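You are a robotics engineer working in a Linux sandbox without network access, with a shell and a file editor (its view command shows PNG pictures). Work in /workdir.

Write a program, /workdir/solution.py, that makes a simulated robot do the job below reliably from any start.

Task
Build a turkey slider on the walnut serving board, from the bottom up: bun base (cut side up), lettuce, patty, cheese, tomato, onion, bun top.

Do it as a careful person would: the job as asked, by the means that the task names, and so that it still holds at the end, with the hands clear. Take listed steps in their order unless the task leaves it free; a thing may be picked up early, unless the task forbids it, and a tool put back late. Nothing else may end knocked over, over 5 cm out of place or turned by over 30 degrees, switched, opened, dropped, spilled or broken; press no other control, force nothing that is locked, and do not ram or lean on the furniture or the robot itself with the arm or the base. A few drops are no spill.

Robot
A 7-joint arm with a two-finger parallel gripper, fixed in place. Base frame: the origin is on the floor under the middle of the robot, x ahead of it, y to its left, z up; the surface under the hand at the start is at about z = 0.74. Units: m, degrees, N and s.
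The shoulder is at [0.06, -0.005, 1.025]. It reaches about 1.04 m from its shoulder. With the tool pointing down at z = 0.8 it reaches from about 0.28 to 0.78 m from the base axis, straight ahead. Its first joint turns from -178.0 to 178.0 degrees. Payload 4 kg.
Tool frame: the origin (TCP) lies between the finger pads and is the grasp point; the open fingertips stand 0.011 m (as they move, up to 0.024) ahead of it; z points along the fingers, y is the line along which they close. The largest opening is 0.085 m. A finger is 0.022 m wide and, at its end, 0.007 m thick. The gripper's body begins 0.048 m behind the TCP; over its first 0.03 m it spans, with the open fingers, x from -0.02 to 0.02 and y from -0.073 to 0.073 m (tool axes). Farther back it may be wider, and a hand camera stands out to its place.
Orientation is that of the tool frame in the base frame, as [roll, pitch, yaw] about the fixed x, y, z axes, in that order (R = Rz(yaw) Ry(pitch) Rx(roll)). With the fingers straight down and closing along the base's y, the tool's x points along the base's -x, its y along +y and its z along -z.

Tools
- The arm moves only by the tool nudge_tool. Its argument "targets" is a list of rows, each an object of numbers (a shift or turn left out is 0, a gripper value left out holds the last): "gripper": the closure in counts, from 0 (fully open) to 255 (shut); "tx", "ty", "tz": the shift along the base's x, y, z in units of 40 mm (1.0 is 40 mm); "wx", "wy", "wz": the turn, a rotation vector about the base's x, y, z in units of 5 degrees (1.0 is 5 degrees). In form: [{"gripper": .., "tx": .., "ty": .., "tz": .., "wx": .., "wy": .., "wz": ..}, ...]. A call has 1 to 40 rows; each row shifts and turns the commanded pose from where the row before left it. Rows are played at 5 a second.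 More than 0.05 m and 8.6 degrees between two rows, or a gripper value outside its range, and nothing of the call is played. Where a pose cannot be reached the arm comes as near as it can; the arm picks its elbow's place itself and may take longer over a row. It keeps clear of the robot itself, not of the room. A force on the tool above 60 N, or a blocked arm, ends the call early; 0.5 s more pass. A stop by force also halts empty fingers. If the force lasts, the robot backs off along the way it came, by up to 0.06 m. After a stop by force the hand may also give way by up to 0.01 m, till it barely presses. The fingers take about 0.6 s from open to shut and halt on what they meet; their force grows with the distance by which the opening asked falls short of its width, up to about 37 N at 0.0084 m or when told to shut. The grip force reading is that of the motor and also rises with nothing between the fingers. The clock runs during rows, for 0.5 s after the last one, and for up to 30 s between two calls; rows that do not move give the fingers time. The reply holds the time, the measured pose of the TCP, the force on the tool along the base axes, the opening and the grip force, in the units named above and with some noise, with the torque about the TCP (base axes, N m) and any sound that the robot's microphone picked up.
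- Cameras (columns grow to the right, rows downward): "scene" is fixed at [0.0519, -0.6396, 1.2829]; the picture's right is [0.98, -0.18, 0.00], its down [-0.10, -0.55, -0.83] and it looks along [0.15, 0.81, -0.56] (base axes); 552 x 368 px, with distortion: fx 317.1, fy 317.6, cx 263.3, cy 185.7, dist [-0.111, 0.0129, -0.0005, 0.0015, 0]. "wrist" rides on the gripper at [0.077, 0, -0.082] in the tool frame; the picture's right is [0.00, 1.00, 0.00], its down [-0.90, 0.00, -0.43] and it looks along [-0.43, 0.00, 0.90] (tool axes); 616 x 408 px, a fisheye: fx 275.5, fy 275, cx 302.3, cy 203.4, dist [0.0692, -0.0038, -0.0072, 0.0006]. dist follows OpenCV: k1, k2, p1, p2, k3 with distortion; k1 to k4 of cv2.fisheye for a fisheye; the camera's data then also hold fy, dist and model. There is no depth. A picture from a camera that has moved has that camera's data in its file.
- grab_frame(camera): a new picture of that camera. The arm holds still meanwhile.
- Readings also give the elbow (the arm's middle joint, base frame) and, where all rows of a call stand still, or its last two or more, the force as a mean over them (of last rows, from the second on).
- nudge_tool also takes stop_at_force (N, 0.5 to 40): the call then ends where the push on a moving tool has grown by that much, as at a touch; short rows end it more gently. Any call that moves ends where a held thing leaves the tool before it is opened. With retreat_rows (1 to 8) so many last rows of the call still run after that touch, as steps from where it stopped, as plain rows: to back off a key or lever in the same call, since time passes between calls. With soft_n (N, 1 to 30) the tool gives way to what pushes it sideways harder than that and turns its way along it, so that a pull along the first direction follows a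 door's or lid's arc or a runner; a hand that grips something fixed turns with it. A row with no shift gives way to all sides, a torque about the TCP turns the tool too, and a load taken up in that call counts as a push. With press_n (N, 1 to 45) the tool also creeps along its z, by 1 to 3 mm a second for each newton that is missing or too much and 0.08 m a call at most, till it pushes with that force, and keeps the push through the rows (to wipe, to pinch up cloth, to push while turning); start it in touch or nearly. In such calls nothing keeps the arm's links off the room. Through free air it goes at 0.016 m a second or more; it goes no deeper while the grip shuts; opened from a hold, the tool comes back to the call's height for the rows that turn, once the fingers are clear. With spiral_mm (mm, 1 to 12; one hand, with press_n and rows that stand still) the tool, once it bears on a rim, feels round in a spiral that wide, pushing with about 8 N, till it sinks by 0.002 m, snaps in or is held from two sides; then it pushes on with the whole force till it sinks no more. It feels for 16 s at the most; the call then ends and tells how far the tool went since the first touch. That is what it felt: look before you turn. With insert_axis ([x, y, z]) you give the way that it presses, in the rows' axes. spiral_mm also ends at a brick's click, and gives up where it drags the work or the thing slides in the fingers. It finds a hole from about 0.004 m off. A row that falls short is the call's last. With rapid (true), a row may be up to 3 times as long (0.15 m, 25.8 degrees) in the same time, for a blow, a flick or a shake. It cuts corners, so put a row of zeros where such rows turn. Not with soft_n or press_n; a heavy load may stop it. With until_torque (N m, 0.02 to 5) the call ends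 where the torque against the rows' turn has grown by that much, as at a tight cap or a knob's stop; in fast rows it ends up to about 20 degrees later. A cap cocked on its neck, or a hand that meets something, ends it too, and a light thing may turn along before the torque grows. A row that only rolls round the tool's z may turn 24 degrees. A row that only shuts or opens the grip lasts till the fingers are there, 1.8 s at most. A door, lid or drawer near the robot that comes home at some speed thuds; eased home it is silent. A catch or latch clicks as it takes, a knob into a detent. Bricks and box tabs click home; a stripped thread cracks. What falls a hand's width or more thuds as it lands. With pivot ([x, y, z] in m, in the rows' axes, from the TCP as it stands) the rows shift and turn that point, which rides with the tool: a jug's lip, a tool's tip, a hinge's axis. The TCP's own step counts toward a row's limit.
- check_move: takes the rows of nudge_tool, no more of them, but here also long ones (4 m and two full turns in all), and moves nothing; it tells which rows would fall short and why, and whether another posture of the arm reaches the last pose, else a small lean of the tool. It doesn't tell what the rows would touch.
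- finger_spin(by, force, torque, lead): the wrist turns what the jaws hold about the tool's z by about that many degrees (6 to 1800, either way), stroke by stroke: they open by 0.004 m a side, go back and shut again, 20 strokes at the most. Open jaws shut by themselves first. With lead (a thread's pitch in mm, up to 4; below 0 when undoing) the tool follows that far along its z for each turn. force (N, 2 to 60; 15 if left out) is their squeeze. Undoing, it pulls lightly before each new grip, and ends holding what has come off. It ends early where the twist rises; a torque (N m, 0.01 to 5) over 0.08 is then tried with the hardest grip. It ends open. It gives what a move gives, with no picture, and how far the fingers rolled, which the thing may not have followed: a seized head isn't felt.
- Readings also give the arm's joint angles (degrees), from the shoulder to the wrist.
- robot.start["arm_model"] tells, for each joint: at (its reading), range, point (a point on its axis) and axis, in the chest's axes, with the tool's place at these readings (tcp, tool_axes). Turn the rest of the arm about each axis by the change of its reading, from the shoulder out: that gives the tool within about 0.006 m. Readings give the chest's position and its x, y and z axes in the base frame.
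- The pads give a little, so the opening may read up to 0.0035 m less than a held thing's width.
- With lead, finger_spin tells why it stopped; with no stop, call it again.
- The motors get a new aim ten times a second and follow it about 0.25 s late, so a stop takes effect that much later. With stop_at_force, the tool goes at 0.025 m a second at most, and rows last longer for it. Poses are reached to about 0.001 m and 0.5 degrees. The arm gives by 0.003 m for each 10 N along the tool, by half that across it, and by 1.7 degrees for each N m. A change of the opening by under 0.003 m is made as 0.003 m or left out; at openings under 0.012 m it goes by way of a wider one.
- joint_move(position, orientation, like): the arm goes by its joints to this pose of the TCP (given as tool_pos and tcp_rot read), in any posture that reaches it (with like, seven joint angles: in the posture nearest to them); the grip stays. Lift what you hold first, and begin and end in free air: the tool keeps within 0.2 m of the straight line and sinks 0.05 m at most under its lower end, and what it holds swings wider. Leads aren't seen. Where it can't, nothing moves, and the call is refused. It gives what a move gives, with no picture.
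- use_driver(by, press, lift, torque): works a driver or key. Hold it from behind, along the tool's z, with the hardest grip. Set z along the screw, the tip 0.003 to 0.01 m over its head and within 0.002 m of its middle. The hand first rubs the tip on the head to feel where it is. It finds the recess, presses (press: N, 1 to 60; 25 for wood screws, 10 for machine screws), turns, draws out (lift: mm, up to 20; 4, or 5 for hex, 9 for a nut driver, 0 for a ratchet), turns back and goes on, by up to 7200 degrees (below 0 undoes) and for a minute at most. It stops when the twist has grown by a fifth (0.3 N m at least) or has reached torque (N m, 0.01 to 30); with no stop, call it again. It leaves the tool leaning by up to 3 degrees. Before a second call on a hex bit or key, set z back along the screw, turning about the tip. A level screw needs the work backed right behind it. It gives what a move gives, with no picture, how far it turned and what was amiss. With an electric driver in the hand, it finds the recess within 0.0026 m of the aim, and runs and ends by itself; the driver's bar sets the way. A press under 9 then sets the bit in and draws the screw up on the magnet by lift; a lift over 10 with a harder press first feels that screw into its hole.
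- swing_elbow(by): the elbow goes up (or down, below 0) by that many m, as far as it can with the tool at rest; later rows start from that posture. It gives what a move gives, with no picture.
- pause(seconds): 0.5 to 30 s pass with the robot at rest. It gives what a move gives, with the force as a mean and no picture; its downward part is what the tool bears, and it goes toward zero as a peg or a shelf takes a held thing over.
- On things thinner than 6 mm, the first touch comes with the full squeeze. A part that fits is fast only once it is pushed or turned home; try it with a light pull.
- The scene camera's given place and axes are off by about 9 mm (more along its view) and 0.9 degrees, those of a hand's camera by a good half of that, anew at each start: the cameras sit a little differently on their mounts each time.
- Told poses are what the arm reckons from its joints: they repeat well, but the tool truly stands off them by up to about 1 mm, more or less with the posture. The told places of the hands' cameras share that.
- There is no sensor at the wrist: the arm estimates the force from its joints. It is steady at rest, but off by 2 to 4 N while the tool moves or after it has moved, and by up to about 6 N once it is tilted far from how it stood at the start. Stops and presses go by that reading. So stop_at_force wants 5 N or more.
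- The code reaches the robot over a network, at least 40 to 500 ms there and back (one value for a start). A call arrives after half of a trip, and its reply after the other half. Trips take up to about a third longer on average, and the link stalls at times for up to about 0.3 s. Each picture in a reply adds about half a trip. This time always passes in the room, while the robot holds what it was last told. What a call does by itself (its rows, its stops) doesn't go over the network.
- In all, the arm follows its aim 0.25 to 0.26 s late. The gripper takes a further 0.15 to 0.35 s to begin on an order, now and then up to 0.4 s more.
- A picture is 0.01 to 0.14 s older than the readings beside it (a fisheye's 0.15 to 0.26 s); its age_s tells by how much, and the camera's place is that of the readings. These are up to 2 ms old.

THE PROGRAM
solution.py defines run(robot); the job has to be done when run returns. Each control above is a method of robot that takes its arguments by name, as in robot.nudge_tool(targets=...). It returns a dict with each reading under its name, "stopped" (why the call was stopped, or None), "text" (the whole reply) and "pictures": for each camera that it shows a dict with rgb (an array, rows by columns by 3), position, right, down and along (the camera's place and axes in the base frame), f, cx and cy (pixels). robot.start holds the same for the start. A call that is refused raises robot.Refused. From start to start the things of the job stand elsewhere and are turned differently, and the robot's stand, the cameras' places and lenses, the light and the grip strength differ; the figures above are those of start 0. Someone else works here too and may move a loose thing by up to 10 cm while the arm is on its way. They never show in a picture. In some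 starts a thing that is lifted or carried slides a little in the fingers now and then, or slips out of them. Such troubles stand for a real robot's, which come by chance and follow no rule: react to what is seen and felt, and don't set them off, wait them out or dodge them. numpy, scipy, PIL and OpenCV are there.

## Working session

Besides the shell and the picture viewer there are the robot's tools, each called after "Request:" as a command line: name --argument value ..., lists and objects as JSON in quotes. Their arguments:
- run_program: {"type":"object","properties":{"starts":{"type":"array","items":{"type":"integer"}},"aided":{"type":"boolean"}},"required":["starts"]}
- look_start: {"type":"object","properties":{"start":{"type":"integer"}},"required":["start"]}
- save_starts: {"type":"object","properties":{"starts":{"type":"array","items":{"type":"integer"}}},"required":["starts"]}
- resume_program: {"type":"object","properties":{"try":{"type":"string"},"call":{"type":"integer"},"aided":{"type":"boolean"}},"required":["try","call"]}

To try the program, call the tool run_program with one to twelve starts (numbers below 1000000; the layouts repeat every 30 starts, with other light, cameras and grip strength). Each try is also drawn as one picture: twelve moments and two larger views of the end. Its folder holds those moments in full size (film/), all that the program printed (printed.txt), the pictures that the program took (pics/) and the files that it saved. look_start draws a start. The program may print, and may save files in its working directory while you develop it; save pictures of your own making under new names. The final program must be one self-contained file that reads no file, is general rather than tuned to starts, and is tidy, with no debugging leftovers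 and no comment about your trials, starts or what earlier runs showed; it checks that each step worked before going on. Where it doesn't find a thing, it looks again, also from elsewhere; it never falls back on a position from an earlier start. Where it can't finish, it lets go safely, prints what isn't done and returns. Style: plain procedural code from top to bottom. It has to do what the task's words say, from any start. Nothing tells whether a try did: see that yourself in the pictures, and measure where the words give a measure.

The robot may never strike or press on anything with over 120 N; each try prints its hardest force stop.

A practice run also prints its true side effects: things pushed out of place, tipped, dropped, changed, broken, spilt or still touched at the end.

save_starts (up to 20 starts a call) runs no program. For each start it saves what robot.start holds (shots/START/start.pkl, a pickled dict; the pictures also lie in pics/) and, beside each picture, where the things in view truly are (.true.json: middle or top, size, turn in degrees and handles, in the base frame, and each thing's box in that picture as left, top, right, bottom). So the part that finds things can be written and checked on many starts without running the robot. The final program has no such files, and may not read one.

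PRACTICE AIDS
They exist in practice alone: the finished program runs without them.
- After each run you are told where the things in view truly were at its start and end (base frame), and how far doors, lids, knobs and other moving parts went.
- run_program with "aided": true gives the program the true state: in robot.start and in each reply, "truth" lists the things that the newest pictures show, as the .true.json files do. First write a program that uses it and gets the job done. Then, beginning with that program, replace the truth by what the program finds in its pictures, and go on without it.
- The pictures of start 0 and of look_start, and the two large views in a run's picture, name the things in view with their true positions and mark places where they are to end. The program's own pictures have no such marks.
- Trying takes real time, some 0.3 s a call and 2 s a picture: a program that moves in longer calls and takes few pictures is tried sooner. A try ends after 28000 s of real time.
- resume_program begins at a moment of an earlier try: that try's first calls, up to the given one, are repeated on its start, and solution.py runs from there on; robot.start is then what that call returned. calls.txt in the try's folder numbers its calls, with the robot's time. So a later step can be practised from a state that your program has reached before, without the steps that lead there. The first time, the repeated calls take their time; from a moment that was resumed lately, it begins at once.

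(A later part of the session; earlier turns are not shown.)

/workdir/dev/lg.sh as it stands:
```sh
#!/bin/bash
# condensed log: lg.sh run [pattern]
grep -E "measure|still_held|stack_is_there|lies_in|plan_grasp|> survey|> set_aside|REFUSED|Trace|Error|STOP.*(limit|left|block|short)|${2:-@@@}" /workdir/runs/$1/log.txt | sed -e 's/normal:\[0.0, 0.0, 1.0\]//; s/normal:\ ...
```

```bash
cd /workdir && awk '/> pick patty/{c++} c>=1' runs/027_start225/log.txt | grep -v "spot\|seeds" | sed -e 's/normal:\[0.0, 0.0, -*1.0\]//; s/centre://g; s/^ *//; s/, /,/g' | cut -c1-200 | head -52; dev/lg.sh 027_start57 | cut -c1-110 | sed -n 1,40p
```

```text
> pick patty
#75 nudge t159 [0.5077,-0.0645,0.8463] [-179.8,0.0,-7.6] F [0.6,0.1,-0.8] w 0.0724 0.0 e1.38 
#76 PIC
= is_there patty -> True 
= fit_disc patty -> ([0.5067,-0.0633,0.7566] [0.0319,-0.0127,0.9994] 0.8) 
= measure patty -> True {[0.5067,-0.0633,0.7565] } TRUE [0.507,-0.063,0.756] top 0.764 
#77 nudge t163 [0.5064,-0.0639,0.7829] [179.8,0.2,-7.6] F [-0.3,0.9,-0.3] w 0.0724 0.1 e1.35 
#78 nudge t165 [0.5063,-0.0627,0.7683] [-179.7,0.0,-7.6] F [0.0,-0.3,0.8] w 0.0724 0.0 e1.34 
#79 nudge t169 [0.5069,-0.0626,0.7686] [-180.0,-0.2,-7.6] F [-0.1,0.9,3.4] w 0.0556 0.1 e1.34 
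#80 nudge t170 [0.5069,-0.0629,0.7846] [-180.0,-0.2,-7.6] F [0.5,0.0,-0.9] w 0.052 0.1 e1.35 STOP stopped in row 4: the held thing left the tool; the commanded pose is now the measured one
#81 PIC
= fit_disc patty -> ([0.5204,-0.0628,0.7699] [-0.0033,0.0003,1.0] 0.09756) 
= still_held -> False {name:patty pitch:0  [0.0,0.0,0.0147] slipped:True} TRUE [0.508,-0.063,0.756] top 0.764  TRUEOFF [0.001,-0.0,0.0139]
< pick patty -> False 
> examine patty
#82 nudge t175 [0.477,0.0554,0.8306] [158.0,0.0,-7.4] F [-0.4,0.5,-0.6] w 0.0848 0.1 e1.35 
#83 PIC
#84 nudge t178 [0.448,-0.1698,0.8299] [-157.7,-0.1,-7.4] F [1.3,-0.3,-1.8] w 0.0848 0.1 e1.35 
#85 PIC
= fit_disc patty -> ([0.5066,-0.0633,0.7568] [-0.0047,-0.0204,0.9998] 0.8167) 
= measure patty -> True {[0.5066,-0.0633,0.7565] } TRUE [0.508,-0.063,0.756] top 0.764 
< examine patty -> (view view) 
= lies_in_place patty -> False 
= plan_grasp patty -> (-37.44 0) 
> pick patty
#86 nudge t182 [0.5067,-0.0636,0.846] [179.9,0.2,-37.6] F [-0.1,-0.6,0.0] w 0.072 0.0 e1.38 
#87 PIC
= is_there patty -> True 
= fit_disc patty -> ([0.5072,-0.0633,0.7565] [0.0215,-0.0152,0.9997] 0.85) 
= measure patty -> True {[0.5072,-0.0633,0.7565] } TRUE [0.508,-0.063,0.756] top 0.764 
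#88 nudge t186 [0.5077,-0.0635,0.7831] [179.9,0.2,-37.6] F [-0.7,0.9,0.9] w 0.072 0.0 e1.35 
#89 nudge t188 [0.5068,-0.0628,0.7681] [179.9,-0.3,-37.1] F [0.6,0.3,0.7] w 0.072 0.1 e1.34 
#90 nudge t190 [0.5075,-0.063,0.769] [180.0,-0.2,-37.1] F [0.5,0.6,2.9] w 0.054 1.3 e1.34 
#91 nudge t192 [0.507,-0.0627,0.8104] [180.0,-0.2,-37.6] F [0.3,-0.6,-1.3] w 0.0527 2.3 e1.36 
#92 PIC
= fit_disc patty -> ([0.5012,-0.0582,0.7959] [0.0058,-0.0172,0.9998] 0.4634) 
= still_held -> True {name:patty pitch:0  [0.0,0.0,0.0147] slipped:False} TRUE [0.507,-0.063,0.796] top 0.824  TRUEOFF [0.0001,0.0002,-0.0003]
< pick patty -> True 
> deliver
#93 nudge t197 [0.4734,0.1449,0.8313] [-180.0,-0.1,20.0] F [0.9,0.1,-1.4] w 0.0527 2.7 e1.38 
#94 PIC
= fit_disc patty -> ([0.4671,0.1422,0.8168] [0.0372,-0.0155,0.9992] 0.6341) 
= still_held -> True {name:patty pitch:0  [0.0,0.0,0.0147] slipped:False} TRUE [0.474,0.145,0.817] top 0.845  TRUEOFF [0.0006,0.0001,-0.0004]
= is_there lettuce -> True 
= stack_is_there -> True 
> set_down
#95 nudge t199 [0.5301,0.1678,0.8318] [179.7,0.2,20.0] F [-0.5,-0.5,-1.2] w 0.0527 2.3 e1.35 
#96 nudge t201 [0.5304,0.1656,0.81] [-179.6,0.0,20.5] F [0.7,0.5,1.3] w 0.0533 2.4 e1.34 
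#97 nudge t203 [0.5295,0.1674,0.798] [-180.0,0.0,20.0] F [0.2,-0.1,3.8] w 0.0533 2.7 e1.33 
#98 nudge t205 [0.5298,0.1673,0.7973] [-180.0,0.0,20.0] F [1.1,0.2,1.3] w 0.0661 0.0 e1.33 
#99 nudge t207 [0.5303,0.1666,0.8571] [-180.0,0.0,20.0] F [0.4,1.2,-1.5] w 0.0661 0.1 e1.36 
< set_down -> True 
> survey
measure bun base True {[0.5891,0.1955,0.7575] } TRUE [0.59,0.195,0.758] top 0.766 
lies_in_place bun base False 
plan_grasp bun base (20.75 0) 
measure bun base True {[0.589,0.1957,0.7575] } TRUE [0.59,0.195,0.758] top 0.766 
still_held True {name:bun base pitch:0  [0.0,0.0,0.0137] slipped:False} TRUE [0.589,0.195,0.797] top 0.806  TR
still_held True {name:bun base pitch:0  [0.0,0.0,0.0137] slipped:False} TRUE [0.405,-0.024,0.798] top 0.808  T
still_held True {name:bun base pitch:0  [0.0,0.0,0.0137] slipped:False} TRUE [0.417,-0.026,0.908] top 0.918  T
stack_is_there True 
measure bun base True {[0.4649,-0.0277,0.7645] } TRUE [0.466,-0.028,0.765] top 0.773 
lies_in_place bun base True 
measure lettuce True {[0.5254,0.3214,0.7498]  yaw:10.01} TRUE [0.527,0.321,0.75] top 0.751 1.0
lies_in_place lettuce False 
plan_grasp lettuce (10.01 0) 
measure lettuce False {[0.5254,0.3214,0.7498]  yaw:10.01} TRUE [0.527,0.321,0.75] top 0.751 1.0
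measure lettuce True {[0.5256,0.3213,0.7498]  yaw:8.746} TRUE [0.527,0.321,0.75] top 0.751 1.0
lies_in_place lettuce False 
plan_grasp lettuce (8.746 0) 
measure lettuce False {[0.5256,0.3213,0.7498]  yaw:8.746} TRUE [0.527,0.321,0.75] top 0.751 1.0
measure lettuce True {[0.5261,0.3212,0.7498]  yaw:7.765} TRUE [0.527,0.321,0.75] top 0.751 1.0
lies_in_place lettuce False 
plan_grasp lettuce (7.765 0) 
measure lettuce False {[0.5261,0.3212,0.7498]  yaw:7.765} TRUE [0.527,0.321,0.75] top 0.751 1.0
measure lettuce True {[0.526,0.3214,0.7498]  yaw:8.427} TRUE [0.527,0.321,0.75] top 0.751 1.0
lies_in_place lettuce False 
plan_grasp lettuce (8.427 0) 
measure lettuce False {[0.526,0.3214,0.7498]  yaw:8.427} TRUE [0.527,0.321,0.75] top 0.751 1.0
measure lettuce True {[0.526,0.3212,0.7498]  yaw:7.765} TRUE [0.527,0.321,0.75] top 0.751 1.0
lies_in_place lettuce False 
plan_grasp lettuce (7.765 0) 
measure lettuce False {[0.526,0.3212,0.7498]  yaw:7.765} TRUE [0.527,0.321,0.75] top 0.751 1.0
measure lettuce True {[0.5257,0.3213,0.7498]  yaw:7.765} TRUE [0.527,0.321,0.75] top 0.751 1.0
lies_in_place lettuce False 
plan_grasp lettuce (7.765 0) 
measure lettuce False {[0.5257,0.3213,0.7498]  yaw:7.765} TRUE [0.527,0.321,0.75] top 0.751 1.0
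measure lettuce True {[0.5257,0.3214,0.7498]  yaw:9.462} TRUE [0.527,0.321,0.75] top 0.751 1.0
lies_in_place lettuce False 
plan_grasp lettuce (9.462 0) 
measure lettuce False {[0.5257,0.3214,0.7498]  yaw:9.462} TRUE [0.527,0.321,0.75] top 0.751 1.0
measure lettuce True {[0.5259,0.3212,0.7498]  yaw:7.431} TRUE [0.527,0.321,0.75] top 0.751 1.0
```

```bash
cd /workdir; ls; ls dev dev/src; cmp solution.py dev/final_020.py && echo same; wc -l solution.py dev/src/*.py; cat dev/mk.sh
```

```text
dev
pics
runs
shots
solution.py
start0
dev:
cam.py
clean.py
col.pkl
collect.py
colstat.py
crops.py
e1.py
e2.py
e3.py
e4.py
ed.py
ends.py
final_020.py
hs.py
lg.sh
lib0.py
m_scene_0.png
m_scene_12.png
m_scene_18.png
m_scene_24.png
m_scene_6.png
m_wrist_0.png
m_wrist_12.png
m_wrist_18.png
m_wrist_24.png
m_wrist_6.png
mk.sh
mont.py
mont2.py
mos.py
mounts.pkl
o_0.png
o_15.png
off.py
pics.py
prep.py
rep.py
s.png
s1.png
s2.png
scat.py
seq.py
set_bun_base.pkl
set_bun_top.pkl
set_onion.pkl
set_patty.pkl
set_tomato.pkl
sheet.py
sheetstat.py
src
src_016
src_020
stackpics.py
t1.py
t10.py
t11.py
t12.py
t13.py
t14.py
t15.py
t16.py
t17.py
t18.py
t19.py
t2.py
t3.py
t30.py
t31.py
t32.py
t33.py
t4.py
t5.py
t6.py
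t7.py
t8.py
t9.py
tplan.py
wrap.py
x0.py
x1.py
x2.py
x3.py
x4.py

dev/src:
a_head.py
b_vision.py
c_find.py
d_plan.py
e_move.py
f_task.py
same
  1151 solution.py
   121 dev/src/a_head.py
   161 dev/src/b_vision.py
   253 dev/src/c_find.py
   185 dev/src/d_plan.py
    97 dev/src/e_move.py
   348 dev/src/f_task.py
  2316 total
#!/bin/bash
cd /workdir
cat dev/src/[a-f]_*.py > dev/clean.py
if [ "$1" = final ]; then cp dev/clean.py solution.py; else cat dev/clean.py $1 dev/wrap.py > solution.py; fi
python3 -c "import ast;ast.parse(open('solution.py').read())" && wc -l dev/clean.py
```

```bash
cd /workdir; cat dev/src/f_task.py
```

```text
# ---------------------------------------------------------------- the job

def survey(robot):
    """Look the table over from above and map it; each survey looks from other places."""
    rise(robot)
    set_grip(robot, 0.02)
    shift = (0, 0.03, -0.03)[world["surveys"] % 3]
    world["surveys"] += 1
    places = [(0.37, -0.24), (0.37, 0.08), (0.37, 0.40), (0.64, 0.38), (0.64, 0.08), (0.64, -0.22)]
    if current_pose()[0][1] > 0.08:
        places = places[2::-1] + places[:2:-1]
    views = []
    for x, y in places:
        swing(robot, [x + shift / 2, y + shift, 1.0], bearing([x, y]) / 2 + 600 * shift, 22)
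        views.append(look(robot))
    if world["gains"] is None:
        world["gains"] = white_balance(views)
        for view in views:
            develop(view)
    map_boards(views)
    if "walnut board" not in world["boards"]:
        return
    map_food(views)
    if not world["mount"].any():
        calibrate_camera(robot, views)
        map_boards(views)
        map_food(views)


def calibrate_camera(robot, views):
    """Look at the handiest brightly coloured thing from several sides and correct the mount."""
    marks = {name: world["things"][name]["centre"] for name in ("cheese", "lettuce", "tomato", "onion")
             if name in world["things"]}
    if not marks:
        return
    mark = min(marks.values(), key=lambda centre: abs(np.linalg.norm(centre - SHOULDER) - 0.55))
    views = list(views)
    for yaw, height, aside in ((-85, 0.16, 0.0), (-30, 0.2, 0.35), (30, 0.16, -0.35), (85, 0.2, 0.0)):
        poses = []
        for pitch in (0, 15, 30):
            axes = tool_axes(bearing(mark - SHOULDER) + yaw, pitch)
            poses.append((mark - axes @ (CAMERA + height * np.array([-0.3, aside, 1])), axes))
        points = hand_points(FULL_OPENING)
        views.append(look_from(robot, [pose for pose in poses if reachable(pose)
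                                       and clearance([pose], points, 0.025) > 0.025]))
    world["card"] = None
    calibrate([view for view in views if view], marks)
    for view in filter(None, views):
        view["free"] = free_pixels(view)


def settle(name, centre, normal):
    """Lay a layer exactly on its support if it was seen lying about level on it."""
    half = LAYERS[name]["height"] / 2
    ring = centre + 0.5 * LAYERS[name]["radius"] * heading(np.arange(0, 360, 30.0))
    levels = ground(ring, 0, [name])
    flat = np.ptp(levels) == 0
    if name in SHEETS or angle_between(normal, UP) < (10 if flat else 6):
        level = min(levels, key=lambda z: abs(z + half - centre[2]))
        if abs(level + half - centre[2]) < (0.009 if name in SHEETS else 0.0035):
            return np.append(centre[:2], level + half), UP
    return centre, normal


def measure(name, views):
    """Fit a layer to close views and note its pose; False if it is not where it was thought."""
    thing, height = world["things"][name], LAYERS[name]["height"]
    face = UP * height / 2 * (name == "bun base")
    centre, normal = thing["centre"], UP
    centre, score = spot(views, name, centre - 0.03, centre + 0.03, (centre + face)[2])
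    centre = centre - face
    if score < 0.15:
        return False
    if name in ("patty", "bun top"):
        if (seeds(views, centre + UP * height / 2) > 0.05) != (name == "bun top"):
            return False
    if name in SHEETS:
        found = fit_sheet(views, name, centre)
        if found is None:
            return False
        centre, thing["yaw"] = found
    else:
        *fitted, quality = fit_disc(views, name, centre, thing["normal"])
        if quality > 0.5:
            centre, normal = fitted
        elif score < 0.35:
            return False
    thing["centre"], thing["normal"] = settle(name, centre, normal)
    return True


def is_there(view, name):
    """Whether a view shows a layer where it was last measured."""
    thing = world["things"][name]
    middle = thing["centre"] + thing["normal"] * LAYERS[name]["height"] / 2 * (name == "bun base")
    seen, score = spot([view], name, middle - 0.03, middle + 0.03, middle[2])
    return score > 0.15 and np.linalg.norm(seen - middle) < 0.008


def examine(robot, name):
    """Find a layer's exact pose from both sides; returns the views, or None if it is not there."""
    if name not in world["things"]:
        return None
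    centre = world["things"][name]["centre"]
    side = 1 if np.cross(centre - SHOULDER, current_pose()[0] - centre)[2] > 0 else -1
    views = [look_from(robot, viewpoints(centre, s)) for s in (side, -side)]
    if not all(views):
        return None
    if not world["stack"] and np.linalg.norm(centre - stack_top()) < 0.03:
        note_board("walnut board", find_serving_board(views) or world["boards"]["walnut board"])
    return views if measure(name, views) else None


def lies_in_place(name):
    """Whether a layer lies squarely on the stack; each further handling widens the limit a little."""
    thing = world["things"][name]
    offset = thing["centre"] - UP * LAYERS[name]["height"] / 2 - stack_top()
    allowed = LAYERS[name]["slack"] + 0.002 * min(world["attempts"][name], 4)
    lowest = (world["boards"]["walnut board"]["centre"][2] + LAYERS[name]["height"] / 2
              + sum(LAYERS[layer]["height"] for layer in world["stack"]) - 0.006)
    return (np.hypot(*offset[:2]) < allowed and offset[2] < 0.012 and thing["centre"][2] > lowest
            and angle_between(thing["normal"], UP) < 22)


def feel_offset(robot, pose):
    """Touch the bare surface beside a sheet; how much higher it is than mapped."""
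    opening = openings("cheese")[0]
    tips = np.vstack([part[part[:, 2] == part[:, 2].max()] for part in hand_parts(opening)[0:3:2]])
    for reach, angle in itertools.product((0.055, 0.07, 0.09, 0.12), range(0, 360, 20)):
        points = pose[0] + reach * heading(angle) + tips @ pose[1].T
        levels = np.append(ground(points, 0.008), ground(points, -0.008))
        touching = (pose[0] + reach * heading(angle) + UP * (levels[0] - points[:, 2].min()), pose[1])
        poses = [raised(touching, h) for h in (-0.004, 0.003, 0.04)]
        if (np.ptp(levels) == 0 and all(map(reachable, poses))
                and clearance(poses[1:], hand_points(opening), 0.008) > 0):
            if not (travel(robot, poses[2], opening) and move(robot, [raised(touching, 0.005)], 0.012)):
                return 0.0
            touched = not play(robot, lift_rows(-0.0105, 15), stop_at_force=5)
            offset = current_pose()[0][2] - touching[0][2]
            move(robot, [poses[2]], 0.02)
            return offset if touched and abs(offset) < 0.003 else 0.0
    return 0.0


def pinch(robot, name, pose, misses):
    """Press the fingertips on a sheet and fold it up between them, easing off as they close.

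    A sheet that has a fold already needs hardly any pressing. False if the way down is barred.
    """
    if not (move(robot, [raised(pose, 0.014)], 0.02) and move(robot, [raised(pose, 0.004)], 0.005)):
        return False
    depth = (0.0005 if name in world["creases"] else 0.0028) + 0.0008 * min(misses, 3)
    touching = world["reading"]["wrist_force"][2] > 8
    down = 0 if touching else pose[0][2] - depth - current_pose()[0][2]
    play(robot, lift_rows(down, 4) + grip_rows(FOLD_OPENING, 2) + lift_rows(0.002, 1)
         + grip_rows(LAYERS[name]["grip"], 3) + lift_rows(0.004, 2) + lift_rows(0.02, 2))
    return True


def clasp(robot, name, pose):
    """Close the fingers lightly on a round layer, their tips skimming what it lies on.

    False if the way down is barred.
    """
    if not (move(robot, [backed_off(pose, 0.012)], 0.015, stop_at_force=7)
            and move(robot, [backed_off(pose, -0.0027)], 0.004, stop_at_force=7)):
        return False
    set_grip(robot, LAYERS[name]["grip"])
    return True


def pick(robot, name, grasp, views):
    """Grip a layer with this yaw and pitch and lift it a little; True if it came along."""
    world["attempts"][name] += 1
    thing, layer, missed = world["things"][name], LAYERS[name], world["missed"][name]
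    yaw, pitch = grasp

    def grasp_pose():
        return hand_pose(name, thing["centre"] - thing["normal"] * layer["height"] / 2,
                         thing["normal"], yaw, pitch)

    offset = feel_offset(robot, grasp_pose()) if name in SHEETS else 0.0
    planned = thing["centre"]
    if not travel(robot, backed_off(grasp_pose(), HOVER), openings(name)[0]):
        missed.append(yaw)
        return False
    view = look(robot)
    if not (is_there(view, name) and measure(name, [view] if name in SHEETS else views + [view])):
        return False
    if np.linalg.norm(thing["centre"] - planned) > 0.006:
        return False
    pose = grasp_pose()
    if name in SHEETS:
        pose = raised(pose, offset + layer["height"] - 0.002)
    if pinch(robot, name, pose, len(missed)) if name in SHEETS else clasp(robot, name, pose):
        world["held"] = dict(name=name, pitch=pitch, normal=thing["normal"] @ pose[1],
                             centre=(thing["centre"] - pose[0]) @ pose[1], slipped=False)
        move(robot, [raised(pose, 0.04)], 0.01)
        if still_held(look(robot)):
            del world["things"][name]
            return True
    else:
        move(robot, [backed_off(pose, HOVER)], 0.02)
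    missed.append(yaw)
    return False


def still_held(view):
    """Whether the layer is still between the fingers: a sheet is felt, the others are seen.

    Notes how far a round layer has slid, and which way the fold of a sheet runs.
    """
    held, (position, axes) = world["held"], view["pose"]
    name, layer = held["name"], LAYERS[held["name"]]
    if name in SHEETS:
        there = (0.001 < view["opening"] < 0.008 and world["reading"]["finger_force"] > 1.5
                 and not held["slipped"])
        if there or name in world["creases"]:
            world["creases"][name] = bearing(axes[:, 0])
    else:
        # A layer that stayed behind on the table shows only beyond the front half of this face.
        rear = box_points((-0.6, 0.1), (-0.4, 0.4), (0, 0), 0.1) * layer["radius"]
        rear[:, 2] = -rear[:, :2] @ held["normal"][:2] / held["normal"][2]
        face = held["centre"] + held["normal"] * layer["height"] / 2 + rear
        cover = sample(likeness(view, name), project(view, position + face @ axes.T)[None]).mean()
        expected = position + axes @ held["centre"]
        seen, _, quality = fit_disc([view], name, expected, axes @ held["normal"], stiffness=20)
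        slide = (seen - expected) @ axes
        likely = cover + quality > 0.45 and np.linalg.norm(slide) < 0.011 and not held["slipped"]
        there = likely or quality > 0.7
        if quality > 0.7 and abs(slide[0]) > 0.004:
            held["centre"][0] += slide[0]
    if not there:
        world["held"] = None
    return there


def view_stack(robot, nearest):
    """Carry the held layer to where the stack shows; the view, or None if the layer is lost."""
    for pose in itertools.islice(stack_viewpoints(nearest), 3):
        if travel(robot, pose) or world["reading"]["stopped"]:
            break
    view = look(robot)
    return view if still_held(view) else None


def shows_stack(view):
    """Whether a view shows the stack, or at first the bare board, in its place."""
    if world["stack"]:
        return is_there(view, world["stack"][-1])
    board = find_serving_board([view])
    return board is not None and np.linalg.norm(board["centre"] - stack_top()) < 0.008


def stack_is_there(robot):
    """Look at the stack before laying anything on it; follow the board if it was moved."""
    for _ in range(3):
        view = view_stack(robot, 0.13)
        if view is None or shows_stack(view):
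            return view is not None
        view = view_stack(robot, 0.25)
        board = view and find_serving_board([view])
        if not board:
            return False
        if not note_board("walnut board", board):
            return shows_stack(view)
    return False


def set_down(robot, bottom):
    """Lay the held layer level on this point, let go and rise; False if the way is barred."""
    held = world["held"]
    name = held["name"]
    yaw = placing_yaw(name, bottom, held["pitch"])
    if yaw is None:
        return False
    axes = tool_axes(yaw, held["pitch"])
    centre = bottom + UP * LAYERS[name]["height"] / 2
    pose = (centre + UP * (0.002 if name in SHEETS else 0.0005) - axes @ held["centre"], axes)
    if not travel(robot, raised(pose, 0.035)):
        return False
    if move(robot, [raised(pose, 0.012)], 0.008):
        move(robot, [pose], 0.003, **({} if name in SHEETS else {"stop_at_force": 6}))
    set_grip(robot, openings(name)[2])
    world["held"] = None
    world["things"][name] = dict(centre=centre, normal=UP)
    world["missed"][name] = []
    if name in SHEETS:
        world["creases"][name] = yaw
    move(robot, [raised(pose, 0.06)], 0.012)
    return True


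def set_aside(robot):
    """Lay the held layer on a bare part of the table; True once the hand is empty."""
    for place in free_places()[:40:4]:
        if not still_held(look(robot)) or set_down(robot, place):
            return True
    return False


def deliver(robot):
    """Carry the held layer to the stack and lay it on; False if the scene must be looked over."""
    found = stack_is_there(robot)
    if found and set_down(robot, stack_top()):
        return True
    if world["held"] and not found:
        del world["stack"][-1:]
    if world["held"] and not set_aside(robot):
        raise RuntimeError("there is no clear way to set the %s down" % world["held"]["name"])
    return False


def build(robot):
    """Lay the layers in order. One counts as laid only once it is seen in its place."""
    survey(robot)
    for _ in range(ATTEMPTS):
        name = list(LAYERS)[len(world["stack"])]
        views = "walnut board" in world["boards"] and examine(robot, name)
        if views and lies_in_place(name):
            world["stack"].append(name)
            if len(world["stack"]) == len(LAYERS):
                return
            continue
        grasp = views and plan_grasp(name)
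        if not grasp and world["surveys"] > ATTEMPTS / 4:
            raise RuntimeError("no grip on the %s, or no board for it, is to be found" % name)
        if not grasp or (pick(robot, name, grasp, views) and not deliver(robot)):
            survey(robot)
    raise RuntimeError("too many attempts have failed")


def run(robot):
    world.clear()
    world.update(reading=robot.start, mount=np.zeros(6), gains=None, exposure=150.0, surveys=0,
                 boards={}, card=None, things={}, stack=[], held=None, creases={},
                 attempts=dict.fromkeys(LAYERS, 0), missed={name: [] for name in LAYERS})
    try:
        build(robot)
        print("The slider is built.")
    except (RuntimeError, robot.Refused) as trouble:
        print("Not done (%s). Missing from the slider: %s."
              % (trouble, ", ".join(list(LAYERS)[len(world["stack"]):])))
        if world["held"]:
            set_aside(robot)
    rise(robot)
```

```bash
cd /workdir; cat dev/src/a_head.py dev/src/d_plan.py dev/src/e_move.py
```

```text
"""Build a turkey slider on the walnut serving board, guided by the wrist camera.

A pose is a pair (position, axes): the TCP and a matrix whose columns are the tool's axes.
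Lengths are in metres and angles in degrees.
"""
import itertools

import cv2
import numpy as np
from scipy.optimize import least_squares
from scipy.spatial.transform import Rotation

UP = np.array([0.0, 0.0, 1.0])
TABLE = 0.74
WORKSPACE = np.array([[0.24, -0.52], [0.98, 0.70]])

SHOULDER = np.array([0.06, -0.005, 1.025])
WRIST_TO_TCP = 0.31
WRIST_RANGE = (0.27, 0.722)
CAMERA = np.array([0.077, 0.0, -0.082])
FULL_OPENING = 0.085
HOVER = 0.075
FOLD_OPENING = 0.013
ATTEMPTS = 45

# The layers from the bottom up. "grip" is the opening that holds one without denting it,
# "slack" how far off the stack's middle it may come to lie.
LAYERS = {
    "bun base": dict(radius=0.0296, height=0.017, grip=0.0522, slack=0.015),
    "lettuce": dict(radius=0.031, height=0.0015, grip=0.0018, slack=0.003),
    "patty": dict(radius=0.028, height=0.015, grip=0.052, slack=0.006),
    "cheese": dict(radius=0.031, height=0.002, grip=0.0033, slack=0.008),
    "tomato": dict(radius=0.0257, height=0.009, grip=0.0479, slack=0.006),
    "onion": dict(radius=0.0237, height=0.008, grip=0.0438, slack=0.006),
    "bun top": dict(radius=0.0298, height=0.028, grip=0.0526, slack=0.006),
}
# Circles (radius, height above the middle) whose hull is the outline that a picture shows.
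RIMS = {
    "bun base": [(0.0285, 0.008)],
    "patty": [(0.0226, -0.0075), (0.027, -0.004), (0.027, 0.004), (0.0226, 0.0075)],
    "tomato": [(0.0243, -0.0045), (0.0254, -0.002), (0.0254, 0.002), (0.0243, 0.0045)],
    "onion": [(0.021, -0.004), (0.023, -0.002), (0.0235, 0.002), (0.0227, 0.004)],
    "bun top": [(0.028, -0.014), (0.03, -0.009), (0.0286, -0.003), (0.026, 0.003),
                (0.0215, 0.0085), (0.011, 0.0125)],
}
SHEETS = ("lettuce", "cheese")
BOARDS = {
    "walnut board": dict(size=(0.16, 0.13), height=0.016),
    "white board": dict(size=(0.23, 0.20), height=0.009),
    "blue board": dict(size=(0.23, 0.20), height=0.009),
}
CARD_RISE, CARD_HEIGHT = 1.9, 0.27
TABLE_COLOUR = np.array([1.0, 0.806, 0.524])
WOOD_HUE = 35.5

# What the robot knows: its last reading, the camera's corrections and where things lie.
world = {}


def unit(vector):
    return vector / np.linalg.norm(vector, axis=-1, keepdims=True)


def heading(angle):
    """The level unit vector (or vectors) at this angle from the base's x axis."""
    angle = np.radians(angle)
    return np.stack([np.cos(angle), np.sin(angle), np.zeros_like(angle)], axis=-1)


def bearing(vector):
    return float(np.degrees(np.arctan2(vector[1], vector[0])))


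def angle_between(a, b):
    return np.degrees(np.arccos(np.clip(a @ b, -1, 1)))


def skew(angle, period):
    """How far an angle lies from the nearest multiple of a period."""
    return abs((angle + period / 2) % period - period / 2)


def turn(axis, angle):
    return Rotation.from_rotvec(np.asarray(axis) * angle, degrees=True).as_matrix()


def lean(normal):
    """The smallest rotation that takes the vertical to this normal."""
    axis = np.cross(UP, normal)
    return turn(axis / (np.linalg.norm(axis) + 1e-12), angle_between(normal, UP))


def tool_axes(yaw, pitch=0.0):
    """Fingers down and camera toward yaw; pitch swings the fingertips toward the camera's side."""
    return turn(UP, yaw) @ turn([0, 1, 0], -pitch) @ np.diag([1.0, -1.0, -1.0])


def fingertip(opening):
    """How far the fingertips stand ahead of the TCP; they swing on a link as they close."""
    return np.sqrt(0.0575**2 - (opening / 2 - 0.0055) ** 2) - 0.033


def box_points(xs, ys, zs, spacing):
    """A lattice that fills the box between these limits."""
    ticks = [np.linspace(a, b, int(np.ceil(abs(b - a) / spacing)) + 1) for a, b in (xs, ys, zs)]
    return np.array(list(itertools.product(*ticks)))


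def hand_parts(opening):
    """Points in the tool frame: pad and knuckle of each finger, then the body and the camera."""
    tip, parts = fingertip(opening), []
    for side in (-1, 1):
        inner = side * opening / 2
        parts.append(np.vstack([
            box_points((-0.011, 0.011), (inner, inner + side * thick), (tip - back,) * 2, 0.008)
            for back, thick in ((0, 0.007), (0.018, 0.011), (0.038, 0.018))]))
        parts.append(box_points((-0.02, 0.02), (inner - side * 0.006, inner + side * 0.032),
                                (tip - 0.042, -0.06), 0.025))
    parts.append(box_points((-0.038, 0.038), (-0.073, 0.073), (-0.07, -0.15), 0.04))
    parts.append(box_points((0.06, 0.105), (-0.03, 0.03), (-0.068, -0.125), 0.03))
    return parts


# ---------------------------------------------------------------- planning

def ground(points, margin, skip=()):
    """The height of the highest thing within a margin of each point, leaving out some layers."""
    height = np.full(points.shape[:-1], TABLE)
    for name, board in world["boards"].items():
        over = beyond_edge(points, board["centre"], board["yaw"], BOARDS[name]["size"]) < margin
        height = np.maximum(height, over * board["centre"][2])
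    for name, thing in world["things"].items():
        if name not in skip:
            radius = LAYERS[name]["radius"]
            offset = points[..., :2] - thing["centre"][:2]
            top = thing["centre"][2] + LAYERS[name]["height"] / 2 + radius * np.hypot(*thing["normal"][:2])
            height = np.maximum(height, (np.linalg.norm(offset, axis=-1) < radius + margin) * top)
    if world["card"]:
        (left, right), back = world["card"]["foot"], world["card"]["back"]
        depth = (points - left) @ back + margin + 0.012
        aside = np.abs((points - (left + right) / 2) @ unit(left - right))
        over = aside < np.linalg.norm(left - right) / 2 + margin + 0.015
        height = np.maximum(height, TABLE + over * np.minimum(depth * CARD_RISE, CARD_HEIGHT))
    return height


def hand_points(*openings):
    """Points on the hand at these openings and on what it holds, in the tool frame."""
    points = [part for opening in openings for part in hand_parts(opening)]
    if world["held"]:
        name, centre, normal = (world["held"][key] for key in ("name", "centre", "normal"))
        drop = 0.015 if name in SHEETS else LAYERS[name]["height"] / 2
        rim = LAYERS[name]["radius"] * heading(np.arange(0, 360, 30.0)) @ lean(normal).T
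        points.append(centre - drop * normal + rim)
    return np.vstack(points)


def clearance(poses, points, margin, skip=()):
    """The least height of these tool points over the things under them, in any of the poses."""
    placed = np.vstack([position + points @ axes.T for position, axes in poses])
    return np.min(placed[:, 2] - ground(placed, margin, skip))


def overreach(pose):
    """The vector by which a pose would put the wrist too far from the shoulder, or too near."""
    arm = pose[0] - WRIST_TO_TCP * pose[1][:, 2] - SHOULDER
    length = np.linalg.norm(arm)
    return arm * (1 - np.clip(length, *WRIST_RANGE) / length)


def reachable(pose):
    return not overreach(pose).any()


def backed_off(pose, distance):
    return pose[0] - distance * pose[1][:, 2], pose[1]


def raised(pose, height):
    return pose[0] + height * UP, pose[1]


def blend(start, end, fractions):
    """Poses within reach between two poses; the yaw never winds past 180 degrees."""
    normals = [-pose[1][:, 2] for pose in (start, end)]
    yaws = [bearing(lean(n).T @ pose[1][:, 0]) for n, pose in zip(normals, (start, end))]
    poses = [(start[0] + f * (end[0] - start[0]),
              lean(unit(normals[0] + f * (normals[1] - normals[0])))
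              @ tool_axes(yaws[0] + f * (yaws[1] - yaws[0]))) for f in fractions]
    return [(pose[0] - overreach(pose), pose[1]) for pose in poses]


def route(start, end, points):
    """The corners of the lowest and straightest clear way between two poses, or None."""
    rooms = [min(0.02, clearance([pose], points, 0.012) - 0.002) for pose in (start, end)]
    for pull, lift in itertools.product((0, 0.05, 0.1, 0.2), (None, 0, 0.02, 0.04, 0.07, 0.11)):
        corners, needed = [end], [max(rooms)]
        if lift is not None:
            top = max(start[0][2], end[0][2]) + lift
            highs = [(np.array([max(p[0] - pull, min(p[0], 0.45)), p[1], top]), axes)
                     for p, axes in (start, end)]
            corners[:0] = [(pose[0] - overreach(pose), pose[1]) for pose in highs]
            needed = [rooms[0], 0.018, rooms[1]]
        if all(clearance(blend(a, b, np.linspace(0.04, 1, 25)), points, 0.012) >= room
               for a, b, room in zip([start] + corners, corners, needed)):
            return corners
    return None


def viewpoints(target, side):
    """Poses that show a place from the left or the right, the most slanted first."""
    outward, points = bearing(target - SHOULDER), hand_points(FULL_OPENING)
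    for (roll, aside), distance, pitch in itertools.product(
            ((22, 22), (10, 25), (0, 15), (0, 5)), (0.21, 0.26), (0, 10, 20, 30, -10, 40, -20)):
        axes = turn(heading(outward), -side * roll) @ tool_axes(outward, pitch)
        ray = axes @ unit(np.array([-0.17, side * np.tan(np.radians(aside)), 1]))
        pose = (target - distance * ray - axes @ CAMERA, axes)
        if reachable(pose) and clearance([pose], points, 0.02) > 0.025:
            yield pose


def stack_top():
    """The point on which the next layer is to lie: on the last one and over the bun base."""
    if not world["stack"]:
        return world["boards"]["walnut board"]["centre"]
    name = world["stack"][-1]
    return np.append(world["things"]["bun base"]["centre"][:2],
                     world["things"][name]["centre"][2] + LAYERS[name]["height"] / 2)


def hand_pose(name, bottom, normal, yaw, pitch):
    """The pose in which the fingers hold a layer whose underside has this middle and normal."""
    axes = lean(normal) @ tool_axes(yaw, pitch)
    slant = np.sin(np.radians(pitch))
    tips = bottom + (0.0015 + 0.011 * abs(slant)) * normal
    if name not in SHEETS:
        tips = tips + np.clip(0.016 * slant, -0.004, 0.004) * lean(normal) @ heading(yaw)
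    return tips - fingertip(LAYERS[name]["grip"]) * axes[:, 2], axes


def openings(name):
    """The openings with which a layer is approached, held and let go."""
    if name in SHEETS:
        return 0.029, LAYERS[name]["grip"], FOLD_OPENING
    width = 2 * LAYERS[name]["radius"]
    return width + 0.016, LAYERS[name]["grip"], width + 0.01


def placing_yaw(name, bottom, pitch):
    """The yaw nearest to straight outward in which a layer can be set down here, or None."""
    points = np.vstack([part for opening in openings(name)[1:] for part in hand_parts(opening)])
    for offset in sorted(range(-100, 101, 10), key=abs):
        yaw = bearing(bottom - SHOULDER) + offset
        poses = [raised(hand_pose(name, bottom, UP, yaw, pitch), h) for h in (0, 0.04, 0.08)]
        if all(map(reachable, poses)) and clearance(poses, points, 0.004, [name, *world["stack"]]) > 0:
            return yaw
    return None


def plan_grasp(name):
    """The yaw and pitch that grip a layer most squarely, with room for the hand, or None."""
    thing = world["things"][name]
    bottom = thing["centre"] - thing["normal"] * LAYERS[name]["height"] / 2
    points, outward = hand_points(*openings(name)[:2]), bearing(bottom - SHOULDER)
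    first = (thing["yaw"] - outward) % 10 if name in SHEETS else 0
    beneath = world["stack"] if np.hypot(*(bottom - stack_top())[:2]) < 0.02 else []
    best = (np.inf, None)
    for pitch in sorted(range(-30, 46, 3), key=abs):
        if abs(pitch) >= best[0] or placing_yaw(name, stack_top(), pitch) is None:
            continue
        for yaw in outward + first + np.arange(-100, 100, 10):
            pose = hand_pose(name, bottom, thing["normal"], yaw, pitch)
            poses = [pose, backed_off(pose, 0.03), backed_off(pose, HOVER), raised(pose, 0.04)]
            cost = abs(pitch) + 0.04 * abs(yaw - outward) + 50 * abs(pose[1][2, 1])
            cost += sum(8 for other in world["missed"][name] if skew(yaw - other, 180) < 25)
            if name in SHEETS:
                cost += 0.4 * skew(yaw - thing["yaw"], 90)
                cost += 0.5 * skew(yaw - world["creases"].get(name, yaw), 180)
            if cost >= best[0] or not all(map(reachable, poses)):
                continue
            gaps = [clearance(poses, points, margin, [name, *beneath]) for margin in (0.002, 0.006)]
            cost += 8 * (gaps[1] < 0) + 8000 * max(0, 0.0005 - gaps[0])
            if gaps[0] > -0.003 and cost < best[0]:
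                best = (cost, (yaw, pitch))
    return best[1]


def stack_viewpoints(nearest):
    """Poses, the lowest first, that show the stack ahead of the held layer."""
    held, top = world["held"], stack_top()
    yaw = placing_yaw(held["name"], top, held["pitch"])
    points, ray = hand_points(world["reading"]["grip_width"]), unit(np.array([-0.12, 0, 1]))
    distances = [] if yaw is None else nearest + np.arange(0, 0.13, 0.01)
    for pitch, distance in itertools.product((held["pitch"], 0, 15), distances):
        axes = tool_axes(yaw, pitch)
        pose = (top - axes @ (CAMERA + distance * ray), axes)
        if reachable(pose) and clearance([pose], points, 0.06) > 0.025:
            yield pose


def free_places():
    """Bare places on the table, those near the hand and well within reach first."""
    places = plane((0.34, -0.4), (0.72, 0.55), TABLE, 0.02).reshape(-1, 3)
    return sorted(places[ground(places, 0.06) == TABLE],
                  key=lambda p: np.linalg.norm(p - current_pose()[0])
                  + 2 * abs(np.hypot(*(p - SHOULDER)[:2]) - 0.5))


# ---------------------------------------------------------------- moving

def current_pose():
    reading = world["reading"]
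    return (np.array(reading["tool_pos"]),
            Rotation.from_euler("xyz", reading["tcp_rot"], degrees=True).as_matrix())


def counts(opening):
    return int(round(255 * (1 - opening / FULL_OPENING)))


def play(robot, rows, **options):
    """Play rows; True if nothing stopped them."""
    for first in range(0, len(rows), 40):
        world["reading"] = robot.nudge_tool(targets=rows[first:first + 40], **options)
        if world["reading"]["stopped"]:
            if world["held"] and "left the tool" in world["reading"]["stopped"]:
                world["held"]["slipped"] = True
            return False
    return True


def grip_rows(opening, count):
    return [{"gripper": counts(opening)}] * count


def lift_rows(height, count):
    return [{"tz": float(height / count / 0.04)}] * count


def rows_along(start, end, step):
    """Rows that ease from one pose to another, moving by about step at the most."""
    angle = sum(angle_between(start[1][:, k], end[1][:, k]) for k in (0, 2))
    way = np.diff([pose[0] for pose in blend(start, end, np.linspace(0, 1, 21))], axis=0)
    count = int(np.ceil(1.5 * max(20 * np.linalg.norm(way, axis=1).max() / step, angle / 7, 0.1)))
    even = np.arange(1, count + 1) / count
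    poses = [start] + blend(start, end, even**2 * (3 - 2 * even))
    rows = []
    for (p0, a0), (p1, a1) in zip(poses, poses[1:]):
        values = [*(p1 - p0) / 0.04, *Rotation.from_matrix(a1 @ a0.T).as_rotvec(degrees=True) / 5]
        rows.append(dict(zip(("tx", "ty", "tz", "wx", "wy", "wz"), map(float, values))))
    return rows


def move(robot, corners, step, opening=None, **options):
    """Go through these poses in straight lines; True if the tool got to the last one."""
    rows = [] if opening is None else grip_rows(opening, 1)
    for start, end in zip([current_pose()] + corners, corners):
        rows += rows_along(start, end, step) + lift_rows(0, 1)
    return play(robot, rows, **options) and np.linalg.norm(current_pose()[0] - corners[-1][0]) < 0.005


def set_grip(robot, opening):
    play(robot, grip_rows(opening, 3))


def rise(robot):
    """Open the hand and lift it clear of everything on the table."""
    (x, y, z), axes = current_pose()
    move(robot, [(np.array([min(x, 0.65), y, max(z, 0.95)]), axes)], 0.03, FULL_OPENING)


def swing(robot, position, yaw, pitch):
    """Go to a pose high over the table by the joints, which also brings the elbow back up."""
    try:
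        world["reading"] = robot.joint_move(position=position, orientation=[180, -pitch, yaw],
                                            like=[bearing(position), 15, 0, 95, 0, 70, 0])
    except robot.Refused:
        move(robot, [(np.array(position), tool_axes(yaw, pitch))], 0.04)


def travel(robot, pose, opening=None):
    """Go to a pose by a clear way, slowly if something is held; True on arrival."""
    points = hand_points(world["reading"]["grip_width"], opening or world["reading"]["grip_width"])
    corners = route(current_pose(), pose, points)
    if corners is None:
        return False
    return move(robot, corners, 0.02 if world["held"] else 0.04, opening)


def look(robot):
    picture = robot.grab_frame(camera="wrist")["pictures"]["wrist"]
    view = make_view(picture, current_pose(), world["reading"]["grip_width"])
    if world["gains"] is not None:
        develop(view)
    return view


def look_from(robot, poses):
    """A view from the first of these poses that the empty hand gets to, or None."""
    for pose in itertools.islice(poses, 4):
        if travel(robot, pose, FULL_OPENING):
            return look(robot)
    return None
```

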